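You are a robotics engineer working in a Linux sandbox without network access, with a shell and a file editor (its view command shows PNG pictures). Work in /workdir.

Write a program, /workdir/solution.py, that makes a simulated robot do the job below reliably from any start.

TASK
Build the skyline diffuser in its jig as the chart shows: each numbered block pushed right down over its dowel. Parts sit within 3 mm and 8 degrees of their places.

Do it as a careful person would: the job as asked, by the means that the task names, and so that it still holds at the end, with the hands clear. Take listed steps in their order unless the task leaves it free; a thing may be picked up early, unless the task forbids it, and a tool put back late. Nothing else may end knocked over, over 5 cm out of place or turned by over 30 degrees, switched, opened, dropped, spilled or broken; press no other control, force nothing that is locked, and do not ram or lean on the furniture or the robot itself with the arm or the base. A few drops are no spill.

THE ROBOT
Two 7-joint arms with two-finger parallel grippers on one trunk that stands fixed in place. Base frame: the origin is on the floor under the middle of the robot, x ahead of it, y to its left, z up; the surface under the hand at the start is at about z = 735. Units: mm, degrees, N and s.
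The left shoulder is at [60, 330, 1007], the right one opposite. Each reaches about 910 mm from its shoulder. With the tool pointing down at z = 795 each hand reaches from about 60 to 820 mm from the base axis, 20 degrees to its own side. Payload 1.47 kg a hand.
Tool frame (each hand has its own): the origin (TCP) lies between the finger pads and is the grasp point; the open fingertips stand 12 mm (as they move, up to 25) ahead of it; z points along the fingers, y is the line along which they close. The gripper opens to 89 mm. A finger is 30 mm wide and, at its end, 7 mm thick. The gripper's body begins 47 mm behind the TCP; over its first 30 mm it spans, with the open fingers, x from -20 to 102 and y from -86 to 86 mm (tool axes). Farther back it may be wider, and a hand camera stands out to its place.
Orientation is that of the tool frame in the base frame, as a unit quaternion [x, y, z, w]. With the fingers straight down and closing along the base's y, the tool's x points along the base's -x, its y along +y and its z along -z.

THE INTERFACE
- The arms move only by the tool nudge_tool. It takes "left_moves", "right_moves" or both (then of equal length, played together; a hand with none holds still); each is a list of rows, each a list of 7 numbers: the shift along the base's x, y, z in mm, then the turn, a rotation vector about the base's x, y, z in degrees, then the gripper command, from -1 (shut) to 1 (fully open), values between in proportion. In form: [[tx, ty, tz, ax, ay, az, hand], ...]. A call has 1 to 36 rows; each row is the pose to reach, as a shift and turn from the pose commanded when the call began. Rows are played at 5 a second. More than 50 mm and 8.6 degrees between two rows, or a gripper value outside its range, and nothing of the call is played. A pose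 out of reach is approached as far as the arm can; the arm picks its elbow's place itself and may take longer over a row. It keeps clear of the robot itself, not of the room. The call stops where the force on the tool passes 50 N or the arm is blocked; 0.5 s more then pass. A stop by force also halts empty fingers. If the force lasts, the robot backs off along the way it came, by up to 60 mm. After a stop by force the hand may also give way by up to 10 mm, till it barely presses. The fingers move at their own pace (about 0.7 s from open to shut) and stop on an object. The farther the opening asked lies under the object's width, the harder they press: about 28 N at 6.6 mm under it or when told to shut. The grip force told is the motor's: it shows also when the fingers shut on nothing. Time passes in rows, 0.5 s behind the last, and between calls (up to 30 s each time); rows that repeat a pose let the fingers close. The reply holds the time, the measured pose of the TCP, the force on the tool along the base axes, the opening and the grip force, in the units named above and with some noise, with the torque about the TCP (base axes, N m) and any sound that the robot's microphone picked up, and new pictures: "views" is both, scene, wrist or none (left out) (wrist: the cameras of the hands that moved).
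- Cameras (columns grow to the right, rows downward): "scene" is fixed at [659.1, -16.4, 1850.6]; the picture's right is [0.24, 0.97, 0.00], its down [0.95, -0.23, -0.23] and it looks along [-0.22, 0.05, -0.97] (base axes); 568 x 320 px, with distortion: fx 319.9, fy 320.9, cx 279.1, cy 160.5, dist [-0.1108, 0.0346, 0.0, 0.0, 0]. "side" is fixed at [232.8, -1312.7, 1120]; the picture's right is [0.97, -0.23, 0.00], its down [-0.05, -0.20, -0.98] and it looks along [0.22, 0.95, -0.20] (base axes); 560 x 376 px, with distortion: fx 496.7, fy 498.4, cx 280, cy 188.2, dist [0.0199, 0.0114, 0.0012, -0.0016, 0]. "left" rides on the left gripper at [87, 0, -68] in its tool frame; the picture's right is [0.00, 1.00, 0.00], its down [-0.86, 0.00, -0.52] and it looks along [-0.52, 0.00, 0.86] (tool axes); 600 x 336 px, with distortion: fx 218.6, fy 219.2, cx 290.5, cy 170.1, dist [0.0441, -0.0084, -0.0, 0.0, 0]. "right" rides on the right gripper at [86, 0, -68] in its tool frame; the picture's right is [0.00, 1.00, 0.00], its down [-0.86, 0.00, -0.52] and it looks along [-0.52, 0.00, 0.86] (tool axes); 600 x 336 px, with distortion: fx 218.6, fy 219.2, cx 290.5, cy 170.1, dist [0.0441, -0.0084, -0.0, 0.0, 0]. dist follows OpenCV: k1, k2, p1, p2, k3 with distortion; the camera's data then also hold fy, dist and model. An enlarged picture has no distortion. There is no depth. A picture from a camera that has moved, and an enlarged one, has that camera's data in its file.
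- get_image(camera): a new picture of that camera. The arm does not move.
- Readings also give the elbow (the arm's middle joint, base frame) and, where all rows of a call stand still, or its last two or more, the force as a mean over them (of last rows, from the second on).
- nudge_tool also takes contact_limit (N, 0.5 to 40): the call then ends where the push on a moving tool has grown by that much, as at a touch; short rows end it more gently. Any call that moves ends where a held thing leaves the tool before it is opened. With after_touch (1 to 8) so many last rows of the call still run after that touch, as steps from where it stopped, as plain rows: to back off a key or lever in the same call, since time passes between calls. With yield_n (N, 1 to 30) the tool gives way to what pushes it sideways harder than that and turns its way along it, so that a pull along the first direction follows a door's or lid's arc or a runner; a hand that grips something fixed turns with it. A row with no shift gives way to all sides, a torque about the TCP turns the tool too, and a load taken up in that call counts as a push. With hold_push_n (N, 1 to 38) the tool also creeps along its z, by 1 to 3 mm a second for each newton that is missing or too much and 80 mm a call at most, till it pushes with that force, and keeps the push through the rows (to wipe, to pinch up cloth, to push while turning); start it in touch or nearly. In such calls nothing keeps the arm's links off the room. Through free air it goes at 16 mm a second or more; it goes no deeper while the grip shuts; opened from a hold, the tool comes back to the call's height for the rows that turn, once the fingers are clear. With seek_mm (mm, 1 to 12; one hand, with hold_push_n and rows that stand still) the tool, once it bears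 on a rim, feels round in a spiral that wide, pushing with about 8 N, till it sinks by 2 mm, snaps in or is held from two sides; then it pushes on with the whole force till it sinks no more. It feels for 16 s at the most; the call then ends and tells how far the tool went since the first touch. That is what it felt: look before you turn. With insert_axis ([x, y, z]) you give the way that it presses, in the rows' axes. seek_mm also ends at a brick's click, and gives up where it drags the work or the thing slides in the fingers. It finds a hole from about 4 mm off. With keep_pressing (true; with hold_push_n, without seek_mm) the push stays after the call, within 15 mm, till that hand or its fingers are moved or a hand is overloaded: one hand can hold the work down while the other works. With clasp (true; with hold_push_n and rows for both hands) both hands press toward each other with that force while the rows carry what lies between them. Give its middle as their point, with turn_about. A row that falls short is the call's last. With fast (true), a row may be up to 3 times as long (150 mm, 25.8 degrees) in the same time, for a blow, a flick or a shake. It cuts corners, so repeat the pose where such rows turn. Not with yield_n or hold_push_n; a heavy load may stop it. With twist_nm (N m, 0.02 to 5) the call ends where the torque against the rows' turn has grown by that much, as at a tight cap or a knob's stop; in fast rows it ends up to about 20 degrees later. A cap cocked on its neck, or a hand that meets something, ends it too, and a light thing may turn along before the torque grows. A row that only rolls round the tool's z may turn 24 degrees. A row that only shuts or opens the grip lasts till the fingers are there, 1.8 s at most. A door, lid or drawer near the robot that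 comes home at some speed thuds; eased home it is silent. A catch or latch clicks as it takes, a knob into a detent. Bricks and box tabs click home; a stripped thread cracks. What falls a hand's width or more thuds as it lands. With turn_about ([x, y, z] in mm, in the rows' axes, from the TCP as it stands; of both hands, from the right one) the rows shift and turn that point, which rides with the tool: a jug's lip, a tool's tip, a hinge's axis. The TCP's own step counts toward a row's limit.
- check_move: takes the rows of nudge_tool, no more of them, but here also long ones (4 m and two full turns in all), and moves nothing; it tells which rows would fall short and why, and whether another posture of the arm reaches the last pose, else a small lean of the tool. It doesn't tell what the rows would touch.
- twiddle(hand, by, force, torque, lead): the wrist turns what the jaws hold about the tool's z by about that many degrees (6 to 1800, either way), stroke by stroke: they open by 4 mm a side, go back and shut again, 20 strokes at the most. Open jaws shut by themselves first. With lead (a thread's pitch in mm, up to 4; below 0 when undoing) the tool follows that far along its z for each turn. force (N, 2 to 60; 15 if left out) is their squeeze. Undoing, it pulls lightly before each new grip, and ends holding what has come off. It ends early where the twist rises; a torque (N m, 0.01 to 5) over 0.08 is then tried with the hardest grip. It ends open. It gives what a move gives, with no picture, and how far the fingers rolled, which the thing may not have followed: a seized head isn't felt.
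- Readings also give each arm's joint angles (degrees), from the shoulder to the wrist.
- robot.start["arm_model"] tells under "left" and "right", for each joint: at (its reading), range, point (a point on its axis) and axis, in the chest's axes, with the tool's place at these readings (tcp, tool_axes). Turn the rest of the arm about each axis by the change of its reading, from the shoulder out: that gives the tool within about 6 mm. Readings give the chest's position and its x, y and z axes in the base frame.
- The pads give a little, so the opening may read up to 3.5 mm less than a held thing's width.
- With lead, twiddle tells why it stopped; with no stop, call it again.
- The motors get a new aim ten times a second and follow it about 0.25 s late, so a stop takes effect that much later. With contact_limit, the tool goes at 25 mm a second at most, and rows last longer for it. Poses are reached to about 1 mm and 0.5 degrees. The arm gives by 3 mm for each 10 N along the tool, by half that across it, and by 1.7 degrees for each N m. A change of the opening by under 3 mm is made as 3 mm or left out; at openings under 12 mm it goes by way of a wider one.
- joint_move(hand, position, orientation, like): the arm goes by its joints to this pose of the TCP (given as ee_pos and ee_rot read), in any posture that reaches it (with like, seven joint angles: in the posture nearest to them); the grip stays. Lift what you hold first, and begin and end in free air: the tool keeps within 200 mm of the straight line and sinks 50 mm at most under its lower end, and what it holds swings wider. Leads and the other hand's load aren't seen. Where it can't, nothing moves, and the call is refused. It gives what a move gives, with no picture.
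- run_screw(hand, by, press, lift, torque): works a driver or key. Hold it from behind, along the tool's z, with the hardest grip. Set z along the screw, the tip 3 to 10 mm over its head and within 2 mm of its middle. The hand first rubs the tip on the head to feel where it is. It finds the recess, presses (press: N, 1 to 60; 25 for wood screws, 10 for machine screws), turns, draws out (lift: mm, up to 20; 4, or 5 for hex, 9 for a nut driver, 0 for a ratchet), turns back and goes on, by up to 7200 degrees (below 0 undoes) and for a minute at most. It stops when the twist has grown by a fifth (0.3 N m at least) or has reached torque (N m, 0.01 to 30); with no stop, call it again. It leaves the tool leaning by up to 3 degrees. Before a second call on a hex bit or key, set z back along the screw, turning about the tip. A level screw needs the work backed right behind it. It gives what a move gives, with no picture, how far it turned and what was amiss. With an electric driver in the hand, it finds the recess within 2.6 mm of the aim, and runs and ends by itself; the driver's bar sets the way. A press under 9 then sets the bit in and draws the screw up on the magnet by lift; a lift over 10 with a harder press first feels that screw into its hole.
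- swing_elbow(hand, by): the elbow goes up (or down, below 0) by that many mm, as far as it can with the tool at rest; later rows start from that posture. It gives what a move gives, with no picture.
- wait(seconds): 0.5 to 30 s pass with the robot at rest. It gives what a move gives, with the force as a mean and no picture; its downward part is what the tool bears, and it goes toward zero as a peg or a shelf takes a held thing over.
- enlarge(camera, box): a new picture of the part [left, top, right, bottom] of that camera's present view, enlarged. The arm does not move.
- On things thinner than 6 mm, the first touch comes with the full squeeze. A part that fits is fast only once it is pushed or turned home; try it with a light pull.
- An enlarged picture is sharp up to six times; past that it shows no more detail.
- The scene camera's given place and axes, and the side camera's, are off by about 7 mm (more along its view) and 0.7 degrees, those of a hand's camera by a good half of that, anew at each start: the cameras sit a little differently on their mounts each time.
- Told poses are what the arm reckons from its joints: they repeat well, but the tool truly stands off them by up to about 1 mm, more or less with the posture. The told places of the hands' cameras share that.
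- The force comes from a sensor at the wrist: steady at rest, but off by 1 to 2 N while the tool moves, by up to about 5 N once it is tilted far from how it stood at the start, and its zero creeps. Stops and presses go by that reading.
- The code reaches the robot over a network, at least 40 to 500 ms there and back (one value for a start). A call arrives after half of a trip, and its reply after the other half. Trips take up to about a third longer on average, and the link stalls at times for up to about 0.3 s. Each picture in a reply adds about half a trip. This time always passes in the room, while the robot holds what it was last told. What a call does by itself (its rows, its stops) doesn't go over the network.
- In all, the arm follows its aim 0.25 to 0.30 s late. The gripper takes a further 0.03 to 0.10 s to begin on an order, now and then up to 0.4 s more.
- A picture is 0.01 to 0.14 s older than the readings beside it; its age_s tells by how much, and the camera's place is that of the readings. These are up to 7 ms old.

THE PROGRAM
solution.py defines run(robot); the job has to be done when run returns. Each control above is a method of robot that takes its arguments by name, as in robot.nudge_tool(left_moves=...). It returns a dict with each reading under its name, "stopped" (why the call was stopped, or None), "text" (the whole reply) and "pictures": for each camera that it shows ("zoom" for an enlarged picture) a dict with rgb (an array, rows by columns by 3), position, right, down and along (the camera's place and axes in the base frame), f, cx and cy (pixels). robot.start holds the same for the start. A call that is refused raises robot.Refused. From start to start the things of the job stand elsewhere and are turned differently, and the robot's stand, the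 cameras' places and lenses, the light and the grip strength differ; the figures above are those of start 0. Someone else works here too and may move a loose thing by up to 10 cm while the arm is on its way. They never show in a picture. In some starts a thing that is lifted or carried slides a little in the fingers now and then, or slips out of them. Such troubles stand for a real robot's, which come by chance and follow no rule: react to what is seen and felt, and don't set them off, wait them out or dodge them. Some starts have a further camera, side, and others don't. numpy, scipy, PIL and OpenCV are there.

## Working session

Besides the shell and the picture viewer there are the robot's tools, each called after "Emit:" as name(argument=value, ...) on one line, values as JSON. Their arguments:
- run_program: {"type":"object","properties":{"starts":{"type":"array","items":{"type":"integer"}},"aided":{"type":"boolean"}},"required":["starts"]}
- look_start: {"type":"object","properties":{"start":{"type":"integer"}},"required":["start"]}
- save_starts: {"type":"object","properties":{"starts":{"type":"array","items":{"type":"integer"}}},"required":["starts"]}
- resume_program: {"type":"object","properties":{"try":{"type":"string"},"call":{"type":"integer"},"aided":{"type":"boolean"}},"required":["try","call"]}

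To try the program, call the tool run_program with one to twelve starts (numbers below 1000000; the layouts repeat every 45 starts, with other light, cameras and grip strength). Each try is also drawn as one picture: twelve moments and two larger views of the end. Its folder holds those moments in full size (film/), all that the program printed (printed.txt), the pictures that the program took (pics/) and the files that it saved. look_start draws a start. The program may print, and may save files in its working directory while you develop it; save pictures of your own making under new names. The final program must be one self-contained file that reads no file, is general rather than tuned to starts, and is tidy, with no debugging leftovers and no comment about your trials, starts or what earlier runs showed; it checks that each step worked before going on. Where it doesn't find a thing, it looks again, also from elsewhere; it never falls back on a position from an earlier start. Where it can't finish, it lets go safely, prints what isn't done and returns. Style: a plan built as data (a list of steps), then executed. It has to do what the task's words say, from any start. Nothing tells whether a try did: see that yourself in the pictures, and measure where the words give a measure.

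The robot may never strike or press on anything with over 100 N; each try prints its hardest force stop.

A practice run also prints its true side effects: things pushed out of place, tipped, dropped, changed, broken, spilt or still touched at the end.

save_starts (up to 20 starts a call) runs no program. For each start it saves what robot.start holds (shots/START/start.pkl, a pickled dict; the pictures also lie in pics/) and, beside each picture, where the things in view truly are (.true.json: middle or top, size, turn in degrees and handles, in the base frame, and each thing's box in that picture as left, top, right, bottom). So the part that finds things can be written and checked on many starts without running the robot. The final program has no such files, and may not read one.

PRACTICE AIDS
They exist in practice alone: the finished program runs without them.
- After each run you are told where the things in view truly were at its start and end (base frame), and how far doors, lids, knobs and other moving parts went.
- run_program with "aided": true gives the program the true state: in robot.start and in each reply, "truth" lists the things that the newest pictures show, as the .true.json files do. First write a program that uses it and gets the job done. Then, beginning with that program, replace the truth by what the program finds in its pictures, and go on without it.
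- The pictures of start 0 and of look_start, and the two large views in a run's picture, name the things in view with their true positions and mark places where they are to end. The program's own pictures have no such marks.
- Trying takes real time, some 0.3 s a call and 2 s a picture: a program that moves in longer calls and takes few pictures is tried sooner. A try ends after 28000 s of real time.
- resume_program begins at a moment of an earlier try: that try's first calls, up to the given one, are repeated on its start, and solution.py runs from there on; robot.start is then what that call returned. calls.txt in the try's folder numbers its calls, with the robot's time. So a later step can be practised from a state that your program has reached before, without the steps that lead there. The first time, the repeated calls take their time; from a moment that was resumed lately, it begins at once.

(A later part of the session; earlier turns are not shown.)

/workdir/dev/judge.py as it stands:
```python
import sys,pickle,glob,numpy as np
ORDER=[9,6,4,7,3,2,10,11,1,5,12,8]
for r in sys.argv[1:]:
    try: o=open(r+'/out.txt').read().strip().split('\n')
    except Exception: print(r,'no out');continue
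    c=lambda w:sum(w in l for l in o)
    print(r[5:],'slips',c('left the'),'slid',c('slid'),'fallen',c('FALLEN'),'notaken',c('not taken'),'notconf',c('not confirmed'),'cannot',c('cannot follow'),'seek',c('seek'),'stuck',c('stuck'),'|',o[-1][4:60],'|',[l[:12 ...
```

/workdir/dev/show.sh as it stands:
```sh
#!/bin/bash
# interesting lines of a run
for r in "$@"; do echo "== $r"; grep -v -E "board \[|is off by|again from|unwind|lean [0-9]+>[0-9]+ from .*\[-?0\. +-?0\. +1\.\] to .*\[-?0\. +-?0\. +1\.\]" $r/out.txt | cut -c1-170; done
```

Emit:
run_program(starts=[112,113,114,115,116,117,118,119,120,121,122,123], aided=true)

```text
start 112: the program ran to its end; ended at 446 s after 312 calls; force stops 0; side effects: none; picture: runs/023_start112/film.png
truly, at the start (base frame, mm): birch diffuser block middle [567.0, 367.0, 790.0], turned -152.0 degrees; birch diffuser block middle [587.0, 262.0, 750.0], turned -108.0 degrees; walnut diffuser block middle [493.0, 69.0, 785.0], turned 142.0 degrees; cherry diffuser block middle [722.0, -174.0, 755.0], turned -86.0 degrees; oak diffuser block middle [512.0, -249.0, 780.0], turned -67.0 degrees; oak diffuser block middle [586.0, -319.0, 760.0], turned 129.0 degrees; oak diffuser block middle [719.0, 376.0, 800.0], turned 95.0 degrees; walnut diffuser block middle [790.0, 239.0, 805.0], turned -118.0 degrees; cherry diffuser block middle [792.0, 123.0, 795.0], turned 71.0 degrees; birch diffuser block middle [515.0, -164.0, 770.0], turned 57.0 degrees; walnut diffuser block middle [619.0, -236.0, 765.0], turned 71.0 degrees; cherry diffuser block middle [720.0, -403.0, 775.0], turned -83.0 degrees; diffuser board middle [655.0, -20.0, 747.0], turned -90.0 degrees
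truly, at the end (base frame, mm): birch diffuser block middle [567.0, 367.0, 790.0], turned -152.0 degrees; birch diffuser block middle [625.0, 43.0, 762.0], turned -90.0 degrees; walnut diffuser block middle [493.0, 69.0, 785.0], turned 142.0 degrees; cherry diffuser block middle [666.0, 1.0, 767.0], turned 1.0 degrees; oak diffuser block middle [512.0, -249.0, 780.0], turned -67.0 degrees; oak diffuser block middle [666.0, 43.0, 772.0], turned -179.0 degrees; oak diffuser block middle [719.0, 376.0, 800.0], turned 95.0 degrees; walnut diffuser block middle [790.0, 239.0, 805.0], turned -118.0 degrees; cherry diffuser block middle [792.0, 123.0, 795.0], turned 71.0 degrees; birch diffuser block middle [515.0, -164.0, 770.0], turned 57.0 degrees; walnut diffuser block middle [689.0, -85.0, 774.0], turned -158.0 degrees; cherry diffuser block middle [720.0, -403.0, 775.0], turned -83.0 degrees
truly, parts that move: brown spares box inner wall turns from 90 (shut) to 0 (open) degrees: -0 at the start, -0 to -0 on the way, -0 at the end
313 Not done: seat block 4, seat block 5, seat block 6, seat block 7, seat block 8, seat block 9, seat block 10, seat bl
313 cpu 30 s, calls 313, test drops 1

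start 113: the program ran to its end; ended at 1226 s after 841 calls; force stops 0; side effects: df block9 on the floor; df block9 was dropped, not set down; df block6 was dropped, not set down; picture: runs/023_start113/film.png
truly, at the start (base frame, mm): birch diffuser block middle [509.0, 208.0, 790.0], turned -163.0 degrees; birch diffuser block middle [396.0, 123.0, 750.0], turned -87.0 degrees; walnut diffuser block middle [428.0, -51.0, 785.0], turned -81.0 degrees; cherry diffuser block middle [384.0, -290.0, 755.0], turned -56.0 degrees; oak diffuser block middle [487.0, -287.0, 780.0], turned -88.0 degrees; oak diffuser block middle [461.0, -481.0, 760.0], turned -11.0 degrees; oak diffuser block middle [613.0, 295.0, 800.0], turned 156.0 degrees; walnut diffuser block middle [564.0, 85.0, 805.0], turned -67.0 degrees; cherry diffuser block middle [679.0, 156.0, 795.0], turned -19.0 degrees; birch diffuser block middle [620.0, -291.0, 770.0], turned -74.0 degrees; walnut diffuser block middle [550.0, -385.0, 765.0], turned -148.0 degrees; cherry diffuser block middle [572.0, -488.0, 775.0], turned 77.0 degrees; diffuser board middle [555.0, -120.0, 747.0], turned -90.0 degrees; diffuser chart middle [813.0, -333.0, 868.0], turned -91.0 degrees; leaflet middle [841.0, 120.0, 868.0], turned 90.0 degrees
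truly, at the end (base frame, mm): birch diffuser block middle [639.0, 703.0, 20.0], turned -43.0 degrees; birch diffuser block middle [523.0, -57.0, 762.0], turned -90.0 degrees; walnut diffuser block middle [525.0, -182.0, 797.0], turned -88.0 degrees; cherry diffuser block middle [566.0, -99.0, 767.0], turned -89.0 degrees; oak diffuser block middle [608.0, -182.0, 792.0], turned -88.0 degrees; oak diffuser block middle [565.0, -58.0, 772.0], turned -2.0 degrees; oak diffuser block middle [613.0, 295.0, 800.0], turned 156.0 degrees; walnut diffuser block middle [506.0, 99.0, 805.0], turned -90.0 degrees; cherry diffuser block middle [679.0, 156.0, 795.0], turned -19.0 degrees; birch diffuser block middle [524.0, -99.0, 782.0], turned -89.0 degrees; walnut diffuser block middle [607.0, -140.0, 777.0], turned -178.0 degrees; cherry diffuser block middle [607.0, -98.0, 787.0], turned -179.0 degrees
truly, parts that move: brown spares box inner wall turns from 90 (shut) to 0 (open) degrees: -0 at the start, -0 to -0 on the way, -0 at the end; brown spares box wall top turns from 90 (shut) to 0 (open) degrees: -0 at the start, -0 to -0 on the way, -0 at the end; brown spares box right front ear turns from 90 (shut) to 0 (open) degrees: -0 at the start, -0 to -0 on the way, -0 at the end; brown spares box front wall turns from 90 (shut) to 0 (open) degrees: -0 at the start, -0 to -0 on the way, -0 at the end; brown spares box right side turns from 90 (shut) to 0 (open) degrees: 0 at the start, 0 to 0 on the way, 0 at the end; brown spares box right back ear turns from 90 (shut) to 0 (open) degrees: 0 at the start, 0 to 0 on the way, 0 at the end
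842 Not done: seat block 9, seat block 10, seat block 11, seat block 12, check all blocks, take the hands away
842 cpu 82 s, calls 842, test drops 4

start 114: the program ran to its end; ended at 1069 s after 650 calls; force stops 0; side effects: none; picture: runs/023_start114/film.png
truly, at the start (base frame, mm): birch diffuser block middle [448.0, 327.0, 790.0], turned 177.0 degrees; birch diffuser block middle [459.0, 119.0, 750.0], turned -69.0 degrees; walnut diffuser block middle [598.0, 141.0, 785.0], turned -132.0 degrees; cherry diffuser block middle [500.0, -242.0, 755.0], turned 82.0 degrees; oak diffuser block middle [417.0, -265.0, 780.0], turned 172.0 degrees; oak diffuser block middle [577.0, -245.0, 760.0], turned -80.0 degrees; oak diffuser block middle [642.0, 240.0, 800.0], turned 65.0 degrees; walnut diffuser block middle [554.0, 249.0, 805.0], turned -1.0 degrees; cherry diffuser block middle [684.0, 120.0, 795.0], turned -52.0 degrees; birch diffuser block middle [600.0, -154.0, 770.0], turned -3.0 degrees; walnut diffuser block middle [549.0, -324.0, 765.0], turned 146.0 degrees; cherry diffuser block middle [604.0, -433.0, 775.0], turned -2.0 degrees; diffuser board middle [555.0, -20.0, 747.0], turned -90.0 degrees; diffuser chart middle [797.0, -291.0, 868.0], turned -98.0 degrees
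truly, at the end (base frame, mm): birch diffuser block middle [608.0, 42.0, 802.0], turned -180.0 degrees; birch diffuser block middle [524.0, 43.0, 762.0], turned -84.0 degrees; walnut diffuser block middle [524.0, -82.0, 797.0], turned -90.0 degrees; cherry diffuser block middle [566.0, 1.0, 767.0], turned 90.0 degrees; oak diffuser block middle [608.0, -82.0, 792.0], turned 180.0 degrees; oak diffuser block middle [566.0, 43.0, 772.0], turned -90.0 degrees; oak diffuser block middle [566.0, -82.0, 812.0], turned 0.0 degrees; walnut diffuser block middle [524.0, -41.0, 817.0], turned 0.0 degrees; cherry diffuser block middle [566.0, -41.0, 807.0], turned -90.0 degrees; birch diffuser block middle [525.0, 1.0, 782.0], turned -90.0 degrees; walnut diffuser block middle [607.0, -41.0, 777.0], turned 180.0 degrees; cherry diffuser block middle [608.0, 1.0, 787.0], turned 0.0 degrees; binding post pack middle [490.0, -655.0, 746.0], turned -86.0 degrees
truly, parts that move: brown spares box inner wall turns from 90 (shut) to 0 (open) degrees: -0 at the start, -0 to -0 on the way, -0 at the end
650   inspect 12 [ 1.7 -0.9  1.2] -0.3
651 cpu 57 s, calls 651, test drops 5

start 115: the program ran to its end; ended at 441 s after 335 calls; force stops 0; side effects: none; picture: runs/023_start115/film.png
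truly, at the start (base frame, mm): birch diffuser block middle [448.0, 156.0, 790.0], turned -103.0 degrees; birch diffuser block middle [486.0, 75.0, 750.0], turned 70.0 degrees; walnut diffuser block middle [409.0, 9.0, 785.0], turned -83.0 degrees; cherry diffuser block middle [431.0, -185.0, 755.0], turned -103.0 degrees; oak diffuser block middle [530.0, -413.0, 780.0], turned 97.0 degrees; oak diffuser block middle [499.0, -526.0, 760.0], turned -78.0 degrees; oak diffuser block middle [653.0, 209.0, 800.0], turned 85.0 degrees; walnut diffuser block middle [575.0, 64.0, 805.0], turned -52.0 degrees; cherry diffuser block middle [679.0, 4.0, 795.0], turned 169.0 degrees; birch diffuser block middle [555.0, -261.0, 770.0], turned -118.0 degrees; walnut diffuser block middle [630.0, -308.0, 765.0], turned 33.0 degrees; cherry diffuser block middle [587.0, -545.0, 775.0], turned -131.0 degrees; diffuser board middle [555.0, -120.0, 747.0], turned -90.0 degrees
truly, at the end (base frame, mm): birch diffuser block middle [448.0, 156.0, 790.0], turned -103.0 degrees; birch diffuser block middle [525.0, -57.0, 762.0], turned 90.0 degrees; walnut diffuser block middle [409.0, 9.0, 785.0], turned -83.0 degrees; cherry diffuser block middle [565.0, -100.0, 767.0], turned -89.0 degrees; oak diffuser block middle [530.0, -413.0, 780.0], turned 97.0 degrees; oak diffuser block middle [558.0, -102.0, 812.0], turned -5.0 degrees; oak diffuser block middle [653.0, 209.0, 800.0], turned 85.0 degrees; walnut diffuser block middle [575.0, 64.0, 805.0], turned -52.0 degrees; cherry diffuser block middle [679.0, 4.0, 795.0], turned 169.0 degrees; birch diffuser block middle [555.0, -261.0, 770.0], turned -118.0 degrees; walnut diffuser block middle [630.0, -308.0, 765.0], turned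 33.0 degrees; cherry diffuser block middle [587.0, -545.0, 775.0], turned -131.0 degrees
truly, parts that move: brown spares box inner wall turns from 90 (shut) to 0 (open) degrees: -0 at the start, -0 to -0 on the way, -0 at the end; brown spares box wall top turns from 90 (shut) to 0 (open) degrees: -0 at the start, -0 to -0 on the way, -0 at the end; brown spares box right front ear turns from 90 (shut) to 0 (open) degrees: -0 at the start, -0 to -0 on the way, -0 at the end; brown spares box right side turns from 90 (shut) to 0 (open) degrees: 0 at the start, 0 to 0 on the way, 0 at the end
336 Not done: seat block 3, seat block 4, seat block 5, seat block 6, seat block 7, seat block 8, seat block 9, seat blo
336 cpu 28 s, calls 336, test drops 1

start 116: the program ran to its end; ended at 1834 s after 1300 calls; force stops 0; side effects: df block11 on the floor; picture: runs/023_start116/film.png
truly, at the start (base frame, mm): birch diffuser block middle [633.0, 383.0, 790.0], turned -111.0 degrees; birch diffuser block middle [515.0, 251.0, 750.0], turned -63.0 degrees; walnut diffuser block middle [621.0, 130.0, 785.0], turned -31.0 degrees; cherry diffuser block middle [528.0, -156.0, 755.0], turned -153.0 degrees; oak diffuser block middle [605.0, -264.0, 780.0], turned 137.0 degrees; oak diffuser block middle [554.0, -353.0, 760.0], turned -82.0 degrees; oak diffuser block middle [698.0, 300.0, 800.0], turned 135.0 degrees; walnut diffuser block middle [713.0, 119.0, 805.0], turned -77.0 degrees; cherry diffuser block middle [770.0, 240.0, 795.0], turned -99.0 degrees; birch diffuser block middle [721.0, -178.0, 770.0], turned 86.0 degrees; walnut diffuser block middle [734.0, -259.0, 765.0], turned -92.0 degrees; cherry diffuser block middle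 [725.0, -335.0, 775.0], turned 168.0 degrees; binding post pack middle [590.0, -655.0, 746.0], turned -86.0 degrees; brown spares box right front ear middle [518.0, -826.0, 736.0], turned to -0.0 degrees (shut 90.0, open 0.0); spike pack middle [690.0, -655.0, 746.0], turned -86.0 degrees; brown spares box inner wall middle [635.0, -769.0, 736.0], turned to -0.0 degrees (shut 90.0, open 0.0)
truly, at the end (base frame, mm): birch diffuser block middle [708.0, 43.0, 802.0], turned -179.0 degrees; birch diffuser block middle [625.0, 43.0, 762.0], turned -89.0 degrees; walnut diffuser block middle [624.0, -82.0, 797.0], turned 1.0 degrees; cherry diffuser block middle [666.0, 1.0, 767.0], turned 91.0 degrees; oak diffuser block middle [708.0, -81.0, 792.0], turned 0.0 degrees; oak diffuser block middle [666.0, 43.0, 772.0], turned 0.0 degrees; oak diffuser block middle [274.0, 39.0, 20.0], turned -159.0 degrees; walnut diffuser block middle [713.0, 119.0, 805.0], turned -77.0 degrees; cherry diffuser block middle [666.0, -41.0, 807.0], turned -89.0 degrees; birch diffuser block middle [624.0, 1.0, 782.0], turned 93.0 degrees; walnut diffuser block middle [708.0, -40.0, 777.0], turned -180.0 degrees; cherry diffuser block middle [708.0, 1.0, 787.0], turned -90.0 degrees
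truly, parts that move: brown spares box right front ear turns from 90 (shut) to 0 (open) degrees: -0 at the start, -0 to -0 on the way, -0 at the end; brown spares box inner wall turns from 90 (shut) to 0 (open) degrees: -0 at the start, -0 to -0 on the way, -0 at the end; brown spares box right side turns from 90 (shut) to 0 (open) degrees: 0 at the start, 0 to 0 on the way, 0 at the end; brown spares box front wall turns from 90 (shut) to 0 (open) degrees: -0 at the start, -0 to -0 on the way, -0 at the end; brown spares box wall top turns from 90 (shut) to 0 (open) degrees: -0 at the start, -0 to -0 on the way, -0 at the end; brown spares box left front ear turns from 90 (shut) to 0 (open) degrees: -0 at the start, -0 to -0 on the way, -0 at the end
Traceback (most recent call last):
  File "solution.py", line 1791, in run
    try: _run(L)
         ~~~~^^^
  File "sol
1301 cpu 133 s, calls 1301, test drops 4

start 117: the program ran to its end; ended at 960 s after 652 calls; force stops 0; side effects: none; picture: runs/023_start117/film.png
truly, at the start (base frame, mm): birch diffuser block middle [530.0, 320.0, 790.0], turned -66.0 degrees; birch diffuser block middle [635.0, 263.0, 750.0], turned -89.0 degrees; walnut diffuser block middle [598.0, 166.0, 785.0], turned -80.0 degrees; cherry diffuser block middle [629.0, -176.0, 755.0], turned 179.0 degrees; oak diffuser block middle [530.0, -166.0, 780.0], turned -122.0 degrees; oak diffuser block middle [750.0, -382.0, 760.0], turned -56.0 degrees; oak diffuser block middle [744.0, 318.0, 800.0], turned -69.0 degrees; walnut diffuser block middle [720.0, 149.0, 805.0], turned -94.0 degrees; cherry diffuser block middle [837.0, 74.0, 795.0], turned -13.0 degrees; birch diffuser block middle [766.0,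 -195.0, 770.0], turned 52.0 degrees; walnut diffuser block middle [804.0, -297.0, 765.0], turned -125.0 degrees; cherry diffuser block middle [661.0, -296.0, 775.0], turned 84.0 degrees; binding post pack middle [640.0, -655.0, 746.0], turned -86.0 degrees; brown spares box right front ear middle [568.0, -826.0, 736.0], turned to -0.0 degrees (shut 90.0, open 0.0); brown spares box inner wall middle [685.0, -769.0, 736.0], turned to -0.0 degrees (shut 90.0, open 0.0); brown spares box wall top middle [685.0, -797.0, 736.0], turned to -0.0 degrees (shut 90.0, open 0.0)
truly, at the end (base frame, mm): birch diffuser block middle [758.0, 42.0, 802.0], turned -180.0 degrees; birch diffuser block middle [675.0, 42.0, 762.0], turned 0.0 degrees; walnut diffuser block middle [675.0, -83.0, 797.0], turned -91.0 degrees; cherry diffuser block middle [716.0, 1.0, 767.0], turned -180.0 degrees; oak diffuser block middle [758.0, -82.0, 792.0], turned -90.0 degrees; oak diffuser block middle [716.0, 42.0, 772.0], turned 0.0 degrees; oak diffuser block middle [716.0, -82.0, 812.0], turned -90.0 degrees; walnut diffuser block middle [675.0, -41.0, 817.0], turned -180.0 degrees; cherry diffuser block middle [716.0, -41.0, 807.0], turned 0.0 degrees; birch diffuser block middle [674.0, 1.0, 782.0], turned 0.0 degrees; walnut diffuser block middle [758.0, -41.0, 777.0], turned -90.0 degrees; cherry diffuser block middle [758.0, 1.0, 787.0], turned 91.0 degrees
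truly, parts that move: brown spares box right front ear turns from 90 (shut) to 0 (open) degrees: -0 at the start, -0 to -0 on the way, -0 at the end; brown spares box inner wall turns from 90 (shut) to 0 (open) degrees: -0 at the start, -0 to -0 on the way, -0 at the end; brown spares box wall top turns from 90 (shut) to 0 (open) degrees: -0 at the start, -0 to -0 on the way, -0 at the end
652   inspect 12 [1.3 0.3 0. ] -0.1
653 cpu 49 s, calls 653, test drops 3

start 118: the program ran to its end; ended at 1210 s after 682 calls; force stops 0; side effects: none; picture: runs/023_start118/film.png
truly, at the start (base frame, mm): birch diffuser block middle [414.0, 321.0, 790.0], turned -118.0 degrees; birch diffuser block middle [445.0, 237.0, 750.0], turned -124.0 degrees; walnut diffuser block middle [424.0, 133.0, 785.0], turned 30.0 degrees; cherry diffuser block middle [417.0, -86.0, 755.0], turned -11.0 degrees; oak diffuser block middle [548.0, -148.0, 780.0], turned -104.0 degrees; oak diffuser block middle [387.0, -379.0, 760.0], turned 38.0 degrees; oak diffuser block middle [606.0, 360.0, 800.0], turned 137.0 degrees; walnut diffuser block middle [528.0, 313.0, 805.0], turned -92.0 degrees; cherry diffuser block middle [640.0, 227.0, 795.0], turned -57.0 degrees; birch diffuser block middle [637.0, -144.0, 770.0], turned 62.0 degrees; walnut diffuser block middle [564.0, -254.0, 765.0], turned -88.0 degrees; cherry diffuser block middle [442.0, -292.0, 775.0], turned -128.0 degrees; diffuser board middle [555.0, 30.0, 747.0], turned -90.0 degrees; diffuser chart middle [797.0, -180.0, 868.0], turned -92.0 degrees
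truly, at the end (base frame, mm): birch diffuser block middle [608.0, 92.0, 802.0], turned 180.0 degrees; birch diffuser block middle [525.0, 92.0, 762.0], turned -90.0 degrees; walnut diffuser block middle [524.0, -33.0, 797.0], turned 90.0 degrees; cherry diffuser block middle [566.0, 50.0, 767.0], turned 1.0 degrees; oak diffuser block middle [608.0, -33.0, 792.0], turned -90.0 degrees; oak diffuser block middle [566.0, 92.0, 772.0], turned 0.0 degrees; oak diffuser block middle [566.0, -33.0, 812.0], turned 90.0 degrees; walnut diffuser block middle [524.0, 8.0, 817.0], turned -90.0 degrees; cherry diffuser block middle [566.0, 9.0, 807.0], turned -90.0 degrees; birch diffuser block middle [524.0, 51.0, 782.0], turned 90.0 degrees; walnut diffuser block middle [607.0, 9.0, 777.0], turned -180.0 degrees; cherry diffuser block middle [608.0, 51.0, 787.0], turned -180.0 degrees; binding post pack middle [490.0, -605.0, 746.0], turned -86.0 degrees
truly, parts that move: brown spares box inner wall turns from 90 (shut) to 0 (open) degrees: -0 at the start, -0 to -0 on the way, -0 at the end; brown spares box wall top turns from 90 (shut) to 0 (open) degrees: -0 at the start, -0 to -0 on the way, -0 at the end
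682   inspect 12 [ 2.3 -1.6  2.4] 0.3
683 cpu 60 s, calls 683, test drops 5

start 119: the program ran to its end; ended at 1183 s after 870 calls; force stops 0; side effects: none; picture: runs/023_start119/film.png
truly, at the start (base frame, mm): birch diffuser block middle [527.0, 342.0, 790.0], turned -123.0 degrees; birch diffuser block middle [468.0, 233.0, 750.0], turned 105.0 degrees; walnut diffuser block middle [418.0, 89.0, 785.0], turned 84.0 degrees; cherry diffuser block middle [534.0, -193.0, 755.0], turned 13.0 degrees; oak diffuser block middle [383.0, -164.0, 780.0], turned 54.0 degrees; oak diffuser block middle [530.0, -448.0, 760.0], turned -177.0 degrees; oak diffuser block middle [682.0, 313.0, 800.0], turned 9.0 degrees; walnut diffuser block middle [548.0, 182.0, 805.0], turned 171.0 degrees; cherry diffuser block middle [645.0, 160.0, 795.0], turned 71.0 degrees; birch diffuser block middle [630.0, -204.0, 770.0], turned -106.0 degrees; walnut diffuser block middle [577.0, -271.0, 765.0], turned -62.0 degrees; cherry diffuser block middle [452.0, -332.0, 775.0], turned -61.0 degrees; diffuser board middle [555.0, -20.0, 747.0], turned -90.0 degrees; diffuser chart middle [835.0, -238.0, 868.0], turned -98.0 degrees
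truly, at the end (base frame, mm): birch diffuser block middle [608.0, 43.0, 802.0], turned -179.0 degrees; birch diffuser block middle [524.0, 43.0, 762.0], turned 90.0 degrees; walnut diffuser block middle [524.0, -82.0, 797.0], turned 92.0 degrees; cherry diffuser block middle [566.0, 1.0, 767.0], turned 0.0 degrees; oak diffuser block middle [608.0, -82.0, 792.0], turned 90.0 degrees; oak diffuser block middle [566.0, 43.0, 772.0], turned -89.0 degrees; oak diffuser block middle [566.0, -82.0, 812.0], turned 0.0 degrees; walnut diffuser block middle [524.0, -41.0, 817.0], turned -180.0 degrees; cherry diffuser block middle [565.0, -41.0, 807.0], turned 91.0 degrees; birch diffuser block middle [524.0, 2.0, 782.0], turned -89.0 degrees; walnut diffuser block middle [608.0, -40.0, 777.0], turned -179.0 degrees; cherry diffuser block middle [608.0, 2.0, 787.0], turned 1.0 degrees; binding post pack middle [490.0, -655.0, 746.0], turned -86.0 degrees
truly, parts that move: brown spares box inner wall turns from 90 (shut) to 0 (open) degrees: -0 at the start, -0 to -0 on the way, -0 at the end; brown spares box wall top turns from 90 (shut) to 0 (open) degrees: -0 at the start, -0 to -0 on the way, -0 at the end
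870   inspect 12 [-1.3 -0.1  1.3] -0.4
871 cpu 87 s, calls 871, test drops 5

start 120: the program ran to its end; ended at 992 s after 633 calls; force stops 0; side effects: none; picture: runs/023_start120/film.png
truly, at the start (base frame, mm): birch diffuser block middle [438.0, 323.0, 790.0], turned 178.0 degrees; birch diffuser block middle [405.0, 201.0, 750.0], turned 115.0 degrees; walnut diffuser block middle [363.0, 132.0, 785.0], turned -173.0 degrees; cherry diffuser block middle [471.0, -190.0, 755.0], turned 168.0 degrees; oak diffuser block middle [374.0, -187.0, 780.0], turned 65.0 degrees; oak diffuser block middle [357.0, -334.0, 760.0], turned -95.0 degrees; oak diffuser block middle [639.0, 342.0, 800.0], turned -9.0 degrees; walnut diffuser block middle [510.0, 147.0, 805.0], turned -62.0 degrees; cherry diffuser block middle [633.0, 53.0, 795.0], turned 125.0 degrees; birch diffuser block middle [588.0, -160.0, 770.0], turned -145.0 degrees; walnut diffuser block middle [506.0, -276.0, 765.0], turned 119.0 degrees; cherry diffuser block middle [630.0, -351.0, 775.0], turned -79.0 degrees; diffuser board middle [505.0, -20.0, 747.0], turned -90.0 degrees; diffuser chart middle [795.0, -238.0, 868.0], turned -84.0 degrees
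truly, at the end (base frame, mm): birch diffuser block middle [558.0, 42.0, 802.0], turned -180.0 degrees; birch diffuser block middle [475.0, 43.0, 762.0], turned 91.0 degrees; walnut diffuser block middle [475.0, -82.0, 797.0], turned -179.0 degrees; cherry diffuser block middle [516.0, 1.0, 767.0], turned -179.0 degrees; oak diffuser block middle [558.0, -82.0, 792.0], turned 90.0 degrees; oak diffuser block middle [516.0, 43.0, 772.0], turned -179.0 degrees; oak diffuser block middle [732.0, 395.0, 758.0], turned -77.0 degrees; walnut diffuser block middle [522.0, 147.0, 805.0], turned -65.0 degrees; cherry diffuser block middle [516.0, -40.0, 807.0], turned -90.0 degrees; birch diffuser block middle [474.0, 1.0, 782.0], turned -180.0 degrees; walnut diffuser block middle [558.0, -40.0, 777.0], turned 90.0 degrees; cherry diffuser block middle [558.0, 1.0, 787.0], turned 1.0 degrees; binding post pack middle [440.0, -655.0, 746.0], turned -86.0 degrees
truly, parts that move: brown spares box inner wall turns from 90 (shut) to 0 (open) degrees: -0 at the start, -0 to -0 on the way, -0 at the end
634 Not done: seat block 11, seat block 12, check all blocks, take the hands away
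634 cpu 76 s, calls 634, test drops 3

start 121: the program ran to its end; ended at 1244 s after 825 calls; force stops 0; side effects: none; picture: runs/023_start121/film.png
truly, at the start (base frame, mm): birch diffuser block middle [440.0, 335.0, 790.0], turned 10.0 degrees; birch diffuser block middle [427.0, 252.0, 750.0], turned -65.0 degrees; walnut diffuser block middle [380.0, 180.0, 785.0], turned 42.0 degrees; cherry diffuser block middle [410.0, -129.0, 755.0], turned 23.0 degrees; oak diffuser block middle [456.0, -205.0, 780.0], turned -146.0 degrees; oak diffuser block middle [433.0, -327.0, 760.0], turned -155.0 degrees; oak diffuser block middle [617.0, 295.0, 800.0], turned -51.0 degrees; walnut diffuser block middle [527.0, 131.0, 805.0], turned -96.0 degrees; cherry diffuser block middle [627.0, 121.0, 795.0], turned 41.0 degrees; birch diffuser block middle [600.0, -178.0, 770.0], turned -92.0 degrees; walnut diffuser block middle [576.0, -250.0, 765.0], turned -96.0 degrees; cherry diffuser block middle [509.0, -342.0, 775.0], turned -2.0 degrees; diffuser board middle [555.0, -20.0, 747.0], turned -90.0 degrees; leaflet middle [841.0, 220.0, 868.0], turned 90.0 degrees; diffuser chart middle [828.0, -241.0, 868.0], turned -78.0 degrees
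truly, at the end (base frame, mm): birch diffuser block middle [608.0, 42.0, 802.0], turned 0.0 degrees; birch diffuser block middle [525.0, 42.0, 762.0], turned -90.0 degrees; walnut diffuser block middle [524.0, -82.0, 797.0], turned 1.0 degrees; cherry diffuser block middle [566.0, 1.0, 767.0], turned -93.0 degrees; oak diffuser block middle [608.0, -82.0, 792.0], turned -90.0 degrees; oak diffuser block middle [566.0, 43.0, 772.0], turned 179.0 degrees; oak diffuser block middle [566.0, -82.0, 812.0], turned -90.0 degrees; walnut diffuser block middle [524.0, -41.0, 817.0], turned -90.0 degrees; cherry diffuser block middle [566.0, -41.0, 807.0], turned 0.0 degrees; birch diffuser block middle [524.0, 2.0, 782.0], turned -90.0 degrees; walnut diffuser block middle [608.0, -41.0, 777.0], turned 90.0 degrees; cherry diffuser block middle [608.0, 1.0, 787.0], turned -180.0 degrees; binding post pack middle [490.0, -655.0, 746.0], turned -86.0 degrees
truly, parts that move: brown spares box inner wall turns from 90 (shut) to 0 (open) degrees: -0 at the start, -0 to -0 on the way, -0 at the end
825   inspect 12 [ 1.2 -0.7  2.1] 0.1
826 cpu 95 s, calls 826, test drops 5

start 122: the program ran to its end; ended at 1220 s after 634 calls; force stops 0; side effects: none; picture: runs/023_start122/film.png
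truly, at the start (base frame, mm): birch diffuser block middle [552.0, 352.0, 790.0], turned -123.0 degrees; birch diffuser block middle [461.0, 147.0, 750.0], turned -77.0 degrees; walnut diffuser block middle [380.0, 106.0, 785.0], turned -161.0 degrees; cherry diffuser block middle [418.0, -201.0, 755.0], turned 22.0 degrees; oak diffuser block middle [494.0, -206.0, 780.0], turned -79.0 degrees; oak diffuser block middle [394.0, -314.0, 760.0], turned -130.0 degrees; oak diffuser block middle [687.0, 256.0, 800.0], turned 170.0 degrees; walnut diffuser block middle [657.0, 130.0, 805.0], turned 71.0 degrees; cherry diffuser block middle [574.0, 161.0, 795.0], turned 69.0 degrees; birch diffuser block middle [633.0, -186.0, 770.0], turned 180.0 degrees; walnut diffuser block middle [604.0, -314.0, 765.0], turned -121.0 degrees; cherry diffuser block middle [496.0, -349.0, 775.0], turned -168.0 degrees; diffuser chart middle [795.0, -239.0, 868.0], turned -82.0 degrees; diffuser board middle [555.0, -20.0, 747.0], turned -90.0 degrees; leaflet middle [841.0, 220.0, 868.0], turned 90.0 degrees
truly, at the end (base frame, mm): birch diffuser block middle [607.0, 42.0, 802.0], turned 178.0 degrees; birch diffuser block middle [524.0, 43.0, 762.0], turned -86.0 degrees; walnut diffuser block middle [524.0, -82.0, 797.0], turned -179.0 degrees; cherry diffuser block middle [566.0, 1.0, 767.0], turned 1.0 degrees; oak diffuser block middle [608.0, -82.0, 792.0], turned -90.0 degrees; oak diffuser block middle [566.0, 42.0, 772.0], turned -88.0 degrees; oak diffuser block middle [566.0, -82.0, 812.0], turned 91.0 degrees; walnut diffuser block middle [525.0, -41.0, 817.0], turned -180.0 degrees; cherry diffuser block middle [566.0, -41.0, 807.0], turned 90.0 degrees; birch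 diffuser block middle [524.0, 1.0, 782.0], turned -175.0 degrees; walnut diffuser block middle [608.0, -40.0, 777.0], turned -90.0 degrees; cherry diffuser block middle [608.0, 1.0, 787.0], turned -90.0 degrees; binding post pack middle [490.0, -655.0, 746.0], turned -86.0 degrees
truly, parts that move: brown spares box inner wall turns from 90 (shut) to 0 (open) degrees: -0 at the start, -0 to -0 on the way, -0 at the end
634   inspect 12 [ 0.8 -0.   1.5] -0.1
635 cpu 65 s, calls 635, test drops 3

start 123: the program ran to its end; ended at 885 s after 576 calls; force stops 0; side effects: none; picture: runs/023_start123/film.png
truly, at the start (base frame, mm): birch diffuser block middle [406.0, 270.0, 790.0], turned 24.0 degrees; birch diffuser block middle [481.0, 286.0, 750.0], turned -90.0 degrees; walnut diffuser block middle [389.0, 112.0, 785.0], turned -126.0 degrees; cherry diffuser block middle [408.0, -163.0, 755.0], turned -128.0 degrees; oak diffuser block middle [589.0, -320.0, 780.0], turned -89.0 degrees; oak diffuser block middle [632.0, -436.0, 760.0], turned 28.0 degrees; oak diffuser block middle [651.0, 252.0, 800.0], turned -122.0 degrees; walnut diffuser block middle [544.0, 171.0, 805.0], turned -57.0 degrees; cherry diffuser block middle [696.0, 37.0, 795.0], turned 168.0 degrees; birch diffuser block middle [676.0, -70.0, 770.0], turned 89.0 degrees; walnut diffuser block middle [602.0, -177.0, 765.0], turned 137.0 degrees; cherry diffuser block middle [522.0, -296.0, 775.0], turned -60.0 degrees; diffuser board middle [555.0, -20.0, 747.0], turned -90.0 degrees; leaflet middle [841.0, 220.0, 868.0], turned 90.0 degrees; diffuser chart middle [836.0, -222.0, 868.0], turned -90.0 degrees
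truly, at the end (base frame, mm): birch diffuser block middle [406.0, 270.0, 790.0], turned 24.0 degrees; birch diffuser block middle [523.0, 42.0, 762.0], turned -90.0 degrees; walnut diffuser block middle [389.0, 112.0, 785.0], turned -126.0 degrees; cherry diffuser block middle [564.0, 0.0, 767.0], turned -89.0 degrees; oak diffuser block middle [589.0, -320.0, 780.0], turned -89.0 degrees; oak diffuser block middle [590.0, -63.0, 773.0], turned -156.0 degrees; oak diffuser block middle [651.0, 252.0, 800.0], turned -122.0 degrees; walnut diffuser block middle [544.0, 171.0, 805.0], turned -57.0 degrees; cherry diffuser block middle [696.0, 37.0, 795.0], turned 168.0 degrees; birch diffuser block middle [676.0, -70.0, 770.0], turned 89.0 degrees; walnut diffuser block middle [602.0, -177.0, 765.0], turned 137.0 degrees; cherry diffuser block middle [522.0, -296.0, 775.0], turned -60.0 degrees; binding post pack middle [490.0, -655.0, 746.0], turned -86.0 degrees
truly, parts that move: brown spares box inner wall turns from 90 (shut) to 0 (open) degrees: -0 at the start, -0 to -0 on the way, -0 at the end
577 Not done: seat block 3, seat block 4, seat block 5, seat block 6, seat block 7, seat block 8, seat block 9, seat blo
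577 cpu 84 s, calls 577, test drops 2
```

```bash
cd /workdir; python3 dev/judge.py runs/023_* | cut -c1-260; for s in 112 115 123 120; do dev/show.sh runs/023_start$s | head -60 | cut -c1-150; done
```

```text
023_start112 slips 0 slid 0 fallen 3 notaken 0 notconf 0 cannot 0 seek 0 stuck 0 | cpu 30 s, calls 313, test drops 1 | ['178 Could not seat block 4: no way was found to bring block 4 to its dowel', '245 Could not seat block 4: no way was found to bring block 4
023_start113 slips 3 slid 4 fallen 8 notaken 0 notconf 0 cannot 0 seek 1 stuck 0 | cpu 82 s, calls 842, test drops 4 | ['718 Could not seat block 9: blocks [9] were not found', '780 Could not seat block 9: no way was found to bring block 9 to its dowel', '841 
023_start114 slips 2 slid 6 fallen 4 notaken 0 notconf 0 cannot 0 seek 0 stuck 0 | cpu 57 s, calls 651, test drops 5 | []
023_start115 slips 0 slid 0 fallen 3 notaken 0 notconf 0 cannot 0 seek 0 stuck 0 | cpu 28 s, calls 336, test drops 1 | ['202 Could not seat block 3: no way was found to bring block 3 to its dowel', '269 Could not seat block 3: no way was found to bring block 3
023_start116 slips 1 slid 3 fallen 10 notaken 19 notconf 3 cannot 0 seek 0 stuck 0 |  cpu 133 s, calls 1301, test drops 4 | ['628 Could not seat block 11: blocks [11] were not found']
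023_start117 slips 1 slid 3 fallen 4 notaken 0 notconf 2 cannot 0 seek 0 stuck 0 | cpu 49 s, calls 653, test drops 3 | []
023_start118 slips 2 slid 3 fallen 4 notaken 0 notconf 0 cannot 0 seek 0 stuck 0 | cpu 60 s, calls 683, test drops 5 | []
023_start119 slips 3 slid 3 fallen 8 notaken 0 notconf 1 cannot 3 seek 0 stuck 0 | cpu 87 s, calls 871, test drops 5 | []
023_start120 slips 1 slid 5 fallen 5 notaken 0 notconf 0 cannot 0 seek 2 stuck 0 | cpu 76 s, calls 634, test drops 3 | ['547 Could not seat block 11: no way was found to bring block 11 to its dowel', '590 Could not seat block 11: no way was found to bring bloc
023_start121 slips 0 slid 2 fallen 6 notaken 0 notconf 2 cannot 0 seek 1 stuck 0 | cpu 95 s, calls 826, test drops 5 | []
023_start122 slips 1 slid 5 fallen 4 notaken 0 notconf 0 cannot 0 seek 1 stuck 0 | cpu 65 s, calls 635, test drops 3 | []
023_start123 slips 0 slid 0 fallen 3 notaken 24 notconf 0 cannot 0 seek 0 stuck 0 | cpu 84 s, calls 577, test drops 2 | ['442 Could not seat block 3: block 3 did not get down over its dowel', '509 Could not seat block 3: no way was found to bring block 3 to it
== runs/023_start112
125 Block 4: TEST DROP at [706.7, -39.0, 854.6]
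159 FALLEN [4]
178   fit 4 [684.6 -79.2 773.4] [ 0.42 -0.88 -0.21] up [-0.59  0.78 -0.21] shares 0.67 0.02 0.23
178   truth 4 [689.0, -85.0, 774.0] yaw -158.0 tilt 90 ERR [-4.4  5.8 -0.6] lean 102
178 Could not seat block 4: no way was found to bring block 4 to its dowel
212 FALLEN [4]
232   fit 4 [688.4 -81.2 769.2] [ 0.31 -0.95 -0.01] up [-0.79 -0.61 -0.01] shares 0.67 0.01 0.27
245   fit 4 [959.2  60.4 783.7] [-0.47  0.24 -0.85] up [ 0.15  0.5  -0.85] shares 0.62 0.04 0.19
245   truth 4 [689.0, -85.0, 774.0] yaw -158.0 tilt 90 ERR [270.2 145.4   9.7] lean 148
245 Could not seat block 4: no way was found to bring block 4 to its dowel
278 FALLEN [4]
300   fit 4 [688.6 -81.3 769.4] [ 0.32 -0.95 -0.02] up [ 0.63 -0.78 -0.02] shares 0.67 0.01 0.27
312   fit 4 [976.6  65.7 766.6] [0.94 0.13 0.3 ] up [-0.75 -0.59  0.3 ] shares 0.65 0.04 0.22
312   truth 4 [689.0, -85.0, 774.0] yaw -158.0 tilt 90 ERR [287.6 150.7  -7.4] lean 73
312 Could not seat block 4: no way was found to bring block 4 to its dowel
313 Not done: seat block 4, seat block 5, seat block 6, seat block 7, seat block 8, seat block 9, seat block 10, seat block 11, seat block 12, check a
313 cpu 30 s, calls 313, test drops 1
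== runs/023_start115
112 Block 3: TEST DROP at [562.5, -87.9, 903.5]
148 FALLEN [3]
170   fit 3 [ 489.7 -751.9  753.2] [-0.05 -1.   -0.01] up [-0.    1.   -0.01] shares 0.51 0.33 0.22
191   fit 3 [ 541.8 -125.1  780.3] [-0.49 -0.22 -0.84] up [-0.54  0.   -0.84] shares 0.27 0.15 0.04
202   fit 3 [820.7 233.2 754.2] [-0.62  0.79 -0.02] up [-1.    0.06 -0.02] shares 0.37 0.03 0.05
202   truth 3 [558.0, -102.0, 812.0] yaw -5.0 tilt 0 ERR [262.7 335.2 -57. ] lean 90
202 Could not seat block 3: no way was found to bring block 3 to its dowel
236 FALLEN [3]
258   fit 3 [ 490.2 -755.4  753.2] [-0.1   0.99 -0.  ] up [ 0.01  1.   -0.  ] shares 0.51 0.32 0.18
269   fit 3 [821.6 231.4 758.2] [0.87 0.49 0.07] up [-0.62  0.78  0.07] shares 0.38 0.04 0.05
269   truth 3 [558.0, -102.0, 812.0] yaw -5.0 tilt 0 ERR [263.6 333.4 -53.8] lean 86
269 Could not seat block 3: no way was found to bring block 3 to its dowel
303 FALLEN [3]
325   fit 3 [ 490.2 -752.3  753.1] [-0.11 -0.99 -0.  ] up [ 0.  1. -0.] shares 0.49 0.33 0.22
335   fit 3 [818.9 232.9 754.5] [-0.61  0.79 -0.03] up [-0.06 -1.   -0.03] shares 0.35 0.03 0.04
335   truth 3 [558.0, -102.0, 812.0] yaw -5.0 tilt 0 ERR [260.9 334.9 -57. ] lean 90
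335 Could not seat block 3: no way was found to bring block 3 to its dowel
336 Not done: seat block 3, seat block 4, seat block 5, seat block 6, seat block 7, seat block 8, seat block 9, seat block 10, seat block 11, seat blo
336 cpu 28 s, calls 336, test drops 1
== runs/023_start123
 89 Block 2: TEST DROP at [565.6, 2.8, 831.8]
129 Block 3: TEST DROP at [573.5, -15.3, 904.6]
163 FALLEN [3]
187   fit 3 [581.1 -59.6 771.6] [-0.7   0.59 -0.39] up [ 0.03  0.92 -0.39] shares 0.67 0.03 0.27
187   truth 3 [593.0, -52.0, 777.0] yaw 82.0 tilt 55 ERR [-11.9  -7.6  -5.4] lean 113
187 move 3 right cost 11 lean 23>0 from [581. -60. 772.] [-0.7  0.6 -0.4] to [ 480. -187.  756.] [-1.  0.  0.]
191   as known 0.84 0.00
193   not taken 3 False 58.0
195   as known 0.84 0.00
195 move 3 right cost 15 lean 8>15 from [581. -60. 772.] [-0.7  0.6 -0.4] to [ 480. -187.  756.] [-1.  0.  0.]
200   as known 0.79 0.00
204   not taken 3 True 58.5
206   as known 0.80 0.00
206 move 3 left cost 18 lean 23>0 from [581. -60. 772.] [-0.7  0.6 -0.4] to [ 480. -187.  756.] [-1.  0.  0.]
211   as known 0.84 0.00
215   not taken 3 True 58.5
217   as known 0.84 0.00
217 move 3 right cost 111 lean 23>0 from [581. -60. 772.] [-0.7  0.6 -0.4] to [ 480. -187.  756.] [-1.  0.  0.]
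222   as known 0.83 0.00
226   not taken 3 True 58.5
228   as known 0.83 0.00
228 move 3 right cost 115 lean 8>15 from [581. -60. 772.] [-0.7  0.6 -0.4] to [ 480. -187.  756.] [-1.  0.  0.]
232   as known 0.80 0.00
236   not taken 3 True 58.5
238   as known 0.80 0.00
238 move 3 left cost 118 lean 23>0 from [581. -60. 772.] [-0.7  0.6 -0.4] to [ 480. -187.  756.] [-1.  0.  0.]
243   as known 0.84 0.00
247   not taken 3 True 58.5
249   as known 0.84 0.00
249 move 3 right cost 11 lean 7>30 from [581. -60. 772.] [-0.7  0.6 -0.4] to [393. -79. 756.] [-1.  0.  0.]
254   as known 0.71 0.00
258   not taken 3 True 58.5
260   as known 0.71 0.00
260 move 3 left cost 15 lean 8>15 from [581. -60. 772.] [-0.7  0.6 -0.4] to [393. -79. 756.] [-1.  0.  0.]
265   as known 0.81 0.00
269   not taken 3 True 57.7
271   as known 0.80 0.00
271 move 3 left cost 22 lean 7>30 from [581. -60. 772.] [-0.7  0.6 -0.4] to [393. -79. 756.] [-1.  0.  0.]
275   as known 0.72 0.00
279   not taken 3 True 58.0
281   as known 0.73 0.00
281 move 3 right cost 111 lean 7>30 from [581. -60. 772.] [-0.7  0.6 -0.4] to [393. -79. 756.] [-1.  0.  0.]
286   as known 0.71 0.00
290   not taken 3 True 58.0
292   as known 0.71 0.00
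292 move 3 left cost 115 lean 8>15 from [581. -60. 772.] [-0.7  0.6 -0.4] to [393. -79. 756.] [-1.  0.  0.]
297   as known 0.80 0.00
301   not taken 3 True 57.7
303   as known 0.80 0.00
303 move 3 left cost 122 lean 7>30 from [581. -60. 772.] [-0.7  0.6 -0.4] to [393. -79. 756.] [-1.  0.  0.]
307   as known 0.73 0.00
311   not taken 3 True 57.7
313   as known 0.73 0.00
313 move 3 right cost 16 lean 7>30 from [581. -60. 772.] [-0.7  0.6 -0.4] to [ 437. -187.  756.] [-0.7  0.7  0. ]
318   as known 0.82 0.00
322   not taken 3 True 58.0
324   as known 0.82 0.00
324 move 3 right cost 58 lean 23>0 from [581. -60. 772.] [-0.7  0.6 -0.4] to [ 437. -187.  756.] [-0.7  0.7  0. ]
328   as known 0.55 0.00
== runs/023_start120
103   seek from 7.5
122   slid [ 1.1 -0.   2.4] -0.7
125   slid [-0.5 -0.  -1. ] 4.2
125   seek from 8.0
127   slid [ 0.2  0.  -0.4] -2.5
193 Block 6: TEST DROP at [569.7, -59.5, 893.8]
278 Block 9: TEST DROP at [558.4, 40.3, 991.3]
313 FALLEN [9]
331   fit 9 [614.1 142.1 754.8] [ 0.95  0.3  -0.01] up [ 0.02  1.   -0.01] shares 0.82 0.00 -0.06
331   truth 9 [612.0, 144.0, 755.0] yaw 107.0 tilt 90 ERR [ 2.1 -1.9  0. ] lean 90
347 move 9 left cost 4 lean 0>0 from [614. 142. 755.] [1.  0.3 0. ] to [643. 202. 755.] [ 0. -1.  0.]
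351   as known 0.88 0.01
356   slid [ 1.1 -0.4  1.7] -0.3
361   as known 0.92 0.00
361 move 9 left cost 29 lean 30>60 from [643. 202. 755.] [ 0. -1.  0.] to [643. 202. 790.] [0. 0. 1.]
365   as known 0.77 0.00
371   slid [ 0.  -0.2  2.3] -0.1
406 Block 10: TEST DROP at [510.9, 13.3, 1002.0]
441 FALLEN [10]
462   fit 10 [464.5 171.5 753.5] [-0.11  0.99 -0.  ] up [-1.    0.02 -0.  ] shares 0.79 0.00 -0.06
462   truth 10 [462.0, 172.0, 755.0] yaw -81.0 tilt 90 ERR [ 2.5 -0.5  0. ] lean 90
462 move 10 left cost 19 lean 30>60 from [464. 172. 755.] [-0.1  1.   0. ] to [478. 305. 795.] [0. 0. 1.]
466   as known 0.96 0.00
503 Block 11: stopped in row 5 (left hand): the held thing left the tool; the commanded pose is now the measured one
538 FALLEN [11]
547   fit 11 [735.  394.8 758.9] [0.82 0.58 0.  ] up [1.   0.02 0.  ] shares 0.95 0.00 -0.05
547   truth 11 [732.0, 395.0, 758.0] yaw -77.0 tilt 90 ERR [ 3.  -0.2 -3. ] lean 90
547 Could not seat block 11: no way was found to bring block 11 to its dowel
581 FALLEN [11]
590   fit 11 [735.2 394.7 758.4] [0.82 0.58 0.  ] up [1.   0.02 0.  ] shares 0.95 0.00 -0.05
590   truth 11 [732.0, 395.0, 758.0] yaw -77.0 tilt 90 ERR [ 3.2 -0.3 -3. ] lean 90
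590 Could not seat block 11: no way was found to bring block 11 to its dowel
624 FALLEN [11]
633   fit 11 [735.4 395.  758.4] [0.82 0.58 0.01] up [-1.   -0.02  0.01] shares 0.95 0.00 -0.05
633   truth 11 [732.0, 395.0, 758.0] yaw -77.0 tilt 90 ERR [ 3.4  0.  -3. ] lean 90
633 Could not seat block 11: no way was found to bring block 11 to its dowel
634 Not done: seat block 11, seat block 12, check all blocks, take the hands away
634 cpu 76 s, calls 634, test drops 3
```

```bash
cd /workdir && dev/show.sh runs/023_start113 | grep -B3 -A14 "Block 9" | head -50| cut -c1-150;  dev/show.sh runs/023_start116 | grep -B3 -A25 "Block 11" | head -70| cut -c1-150
```

```text
343   as known 0.89 0.00
343 move 6 right cost 13 lean 45>45 from [ 475. -450.  755.] [-0.7 -0.7  0. ] to [ 475. -450.  775.] [0. 0. 1.]
350   as known 0.94 0.00
423 Block 9: TEST DROP at [596.9, -27.2, 994.8]
459 FALLEN [9]
483   fit 9 [570.7  -4.8 789.3] [-0.32 -0.65  0.69] up [-0.69  0.23  0.69] shares 0.54 0.02 -0.02
483   truth 9 [573.0, -5.0, 790.0] yaw 167.0 tilt 45 ERR [-2.3  0.2 -0.7] lean 47
483 move 9 left cost 9 lean 20>30 from [571.  -5. 789.] [-0.3 -0.7  0.7] to [419.  57. 790.] [0. 0. 1.]
488   as known 0.26 0.08
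493 Block 9: TEST DROP at [453.4, 44.8, 988.5]
528 FALLEN [9]
546   fit 9 [625.4  42.1 753.2] [ 1.   -0.03 -0.  ] up [ 1.   -0.01 -0.  ] shares 0.82 0.00 -0.08
546   truth 9 [625.0, 43.0, 755.0] yaw 87.0 tilt 90 ERR [ 0.4 -0.9  0. ] lean 90
546 move 9 left cost 22 lean 0>0 from [625.  42. 755.] [ 1. -0.  0.] to [459. 214. 755.] [-0.7 -0.7  0. ]
550   as known 0.78 0.00
555 Block 9: TEST DROP at [662.0, 41.9, 921.6]
591 FALLEN [9]
604   fit 9 [719.6  86.6 756.6] [0.96 0.27 0.04] up [-0.01 -1.    0.04] shares 0.80 0.00 -0.07
604   truth 9 [719.0, 87.0, 757.0] yaw 0.0 tilt 88 ERR [ 0.6 -0.4 -2. ] lean 90
619 move 9 left cost 31 lean 30>30 from [720.  87. 755.] [1.  0.3 0. ] to [458. 254. 755.] [-0.7 -0.7  0. ]
623   as known 0.99 0.00
628 Block 9: TEST DROP at [498.3, 273.9, 1056.0]
663 FALLEN [9]
679   fit 9 [ 520.  -900.4  769.3] [-0.96 -0.24 -0.12] up [ 0.34 -0.93 -0.12] shares 1.00 0.00 0.53
690   fit 9 [864.6 236.7 762.8] [-0.91  0.4  -0.14] up [ 0.33  0.93 -0.14] shares 0.41 0.09 0.03
709   fit 9 [ 486.3 -899.8  756.8] [-0.82 -0.58  0.  ] up [-0.91 -0.42  0.  ] shares 0.99 0.00 0.47
718   fit 9 [856.2 -13.5 767.2] [ 0.94 -0.24  0.24] up [ 0.33 -0.91  0.24] shares 0.34 0.10 0.02
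718   truth 9 [639.0, 703.0, 20.0] yaw -43.0 tilt 90 ERR None 
718 Could not seat block 9: blocks [9] were not found
752 FALLEN [9]
770   fit 9 [ 518.5 -901.   768.4] [-0.97  0.01 -0.26] up [ 0.08 -0.96 -0.26] shares 1.00 0.00 0.54
780   fit 9 [858.9 233.5 764.3] [ 0.92 -0.36  0.17] up [ 0.35 -0.92  0.17] shares 0.46 0.09 0.05
780   truth 9 [639.0, 703.0, 20.0] yaw -43.0 tilt 90 ERR [ 219.9 -469.5  744.3] lean 80
780 Could not seat block 9: no way was found to bring block 9 to its dowel
814 FALLEN [9]
830   fit 9 [ 535.1 -889.2  763.2] [ 0.89  0.44 -0.15] up [ 0.35  0.93 -0.15] shares 1.00 0.00 0.50
440 move 7 right cost 18 lean 30>60 from [585. -90. 767.] [-0.1  1.   0. ] to [ 522. -172.  780.] [0. 0. 1.]
444   as known 0.52 0.02
449   slid [-0.2 -0.1  1.2] -0.1
534 Block 11: TEST DROP at [670.7, -17.3, 1035.5]
570 FALLEN [11]
589   fit 11 [ 635.3 -798.   758.4] [ 0.98 -0.18  0.06] up [-0.14 -0.99  0.06] shares 1.00 0.00 0.49
600   fit 11 [958.7 333.6 760.2] [ 0.94 -0.32 -0.06] up [-0.92 -0.38 -0.06] shares 0.24 0.13 -0.01
611   fit 11 [948.1  77.5 760.3] [ 0.94 -0.32  0.09] up [-0.98 -0.18  0.09] shares 0.30 0.08 0.01
628   fit 11 [ 623.8 -786.2  757.1] [ 1.   -0.02  0.05] up [-0.07 -1.    0.05] shares 0.99 0.00 0.43
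628   truth 11 [274.0, 39.0, 20.0] yaw -159.0 tilt 90 ERR None 
628 Could not seat block 11: blocks [11] were not found
661 FALLEN [11]
680   fit 11 [ 626.7 -810.1  770.2] [-0.96  0.06 -0.29] up [-0.95 -0.08 -0.29] shares 1.00 0.00 0.48
691   fit 11 [967.7 328.4 756.1] [-0.89  0.45  0.  ] up [-0.96  0.29  0.  ] shares 0.30 0.12 0.02
702   fit 11 [947.4  77.5 760.7] [ 0.96 -0.29  0.05] up [0.98 0.2  0.05] shares 0.30 0.08 0.00
719   fit 11 [ 626.6 -779.1  837.1] [ 0.93  0.18 -0.31] up [ 0.18  0.93 -0.31] shares 0.90 0.04 0.32
719   truth 11 [274.0, 39.0, 20.0] yaw -159.0 tilt 90 ERR [ 352.6 -818.1  817.1] lean 108
719 move 11 right cost 54 lean 28>45 from [ 627. -779.  837.] [ 0.9  0.2 -0.3] to [ 524. -357.  755.] [-0.7  0.7  0. ]
726   as known 0.24 0.74
726   not confirmed 11
760 FALLEN [11]
779   fit 11 [ 626.6 -813.9  769.5] [-0.96  0.04 -0.28] up [-0.96 -0.07 -0.28] shares 1.00 0.00 0.49
794   fit 11 [ 621.8 -789.2  819. ] [ 0.99  0.13 -0.1 ] up [-0.97  0.23 -0.1 ] shares 0.97 0.02 0.37
794   truth 11 [274.0, 39.0, 20.0] yaw -159.0 tilt 90 ERR [ 347.8 -828.2  799. ] lean 96
794 move 11 right cost 42 lean 27>30 from [ 622. -789.  819.] [ 1.   0.1 -0.1] to [ 524. -357.  755.] [-1.  0.  0.]
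802   as known 0.31 0.66
802   not confirmed 11
839 FALLEN [11]
859   fit 11 [ 630.8 -810.   762.2] [ 1.   -0.06  0.03] up [-0.1  -0.99  0.03] shares 1.00 0.00 0.50
```

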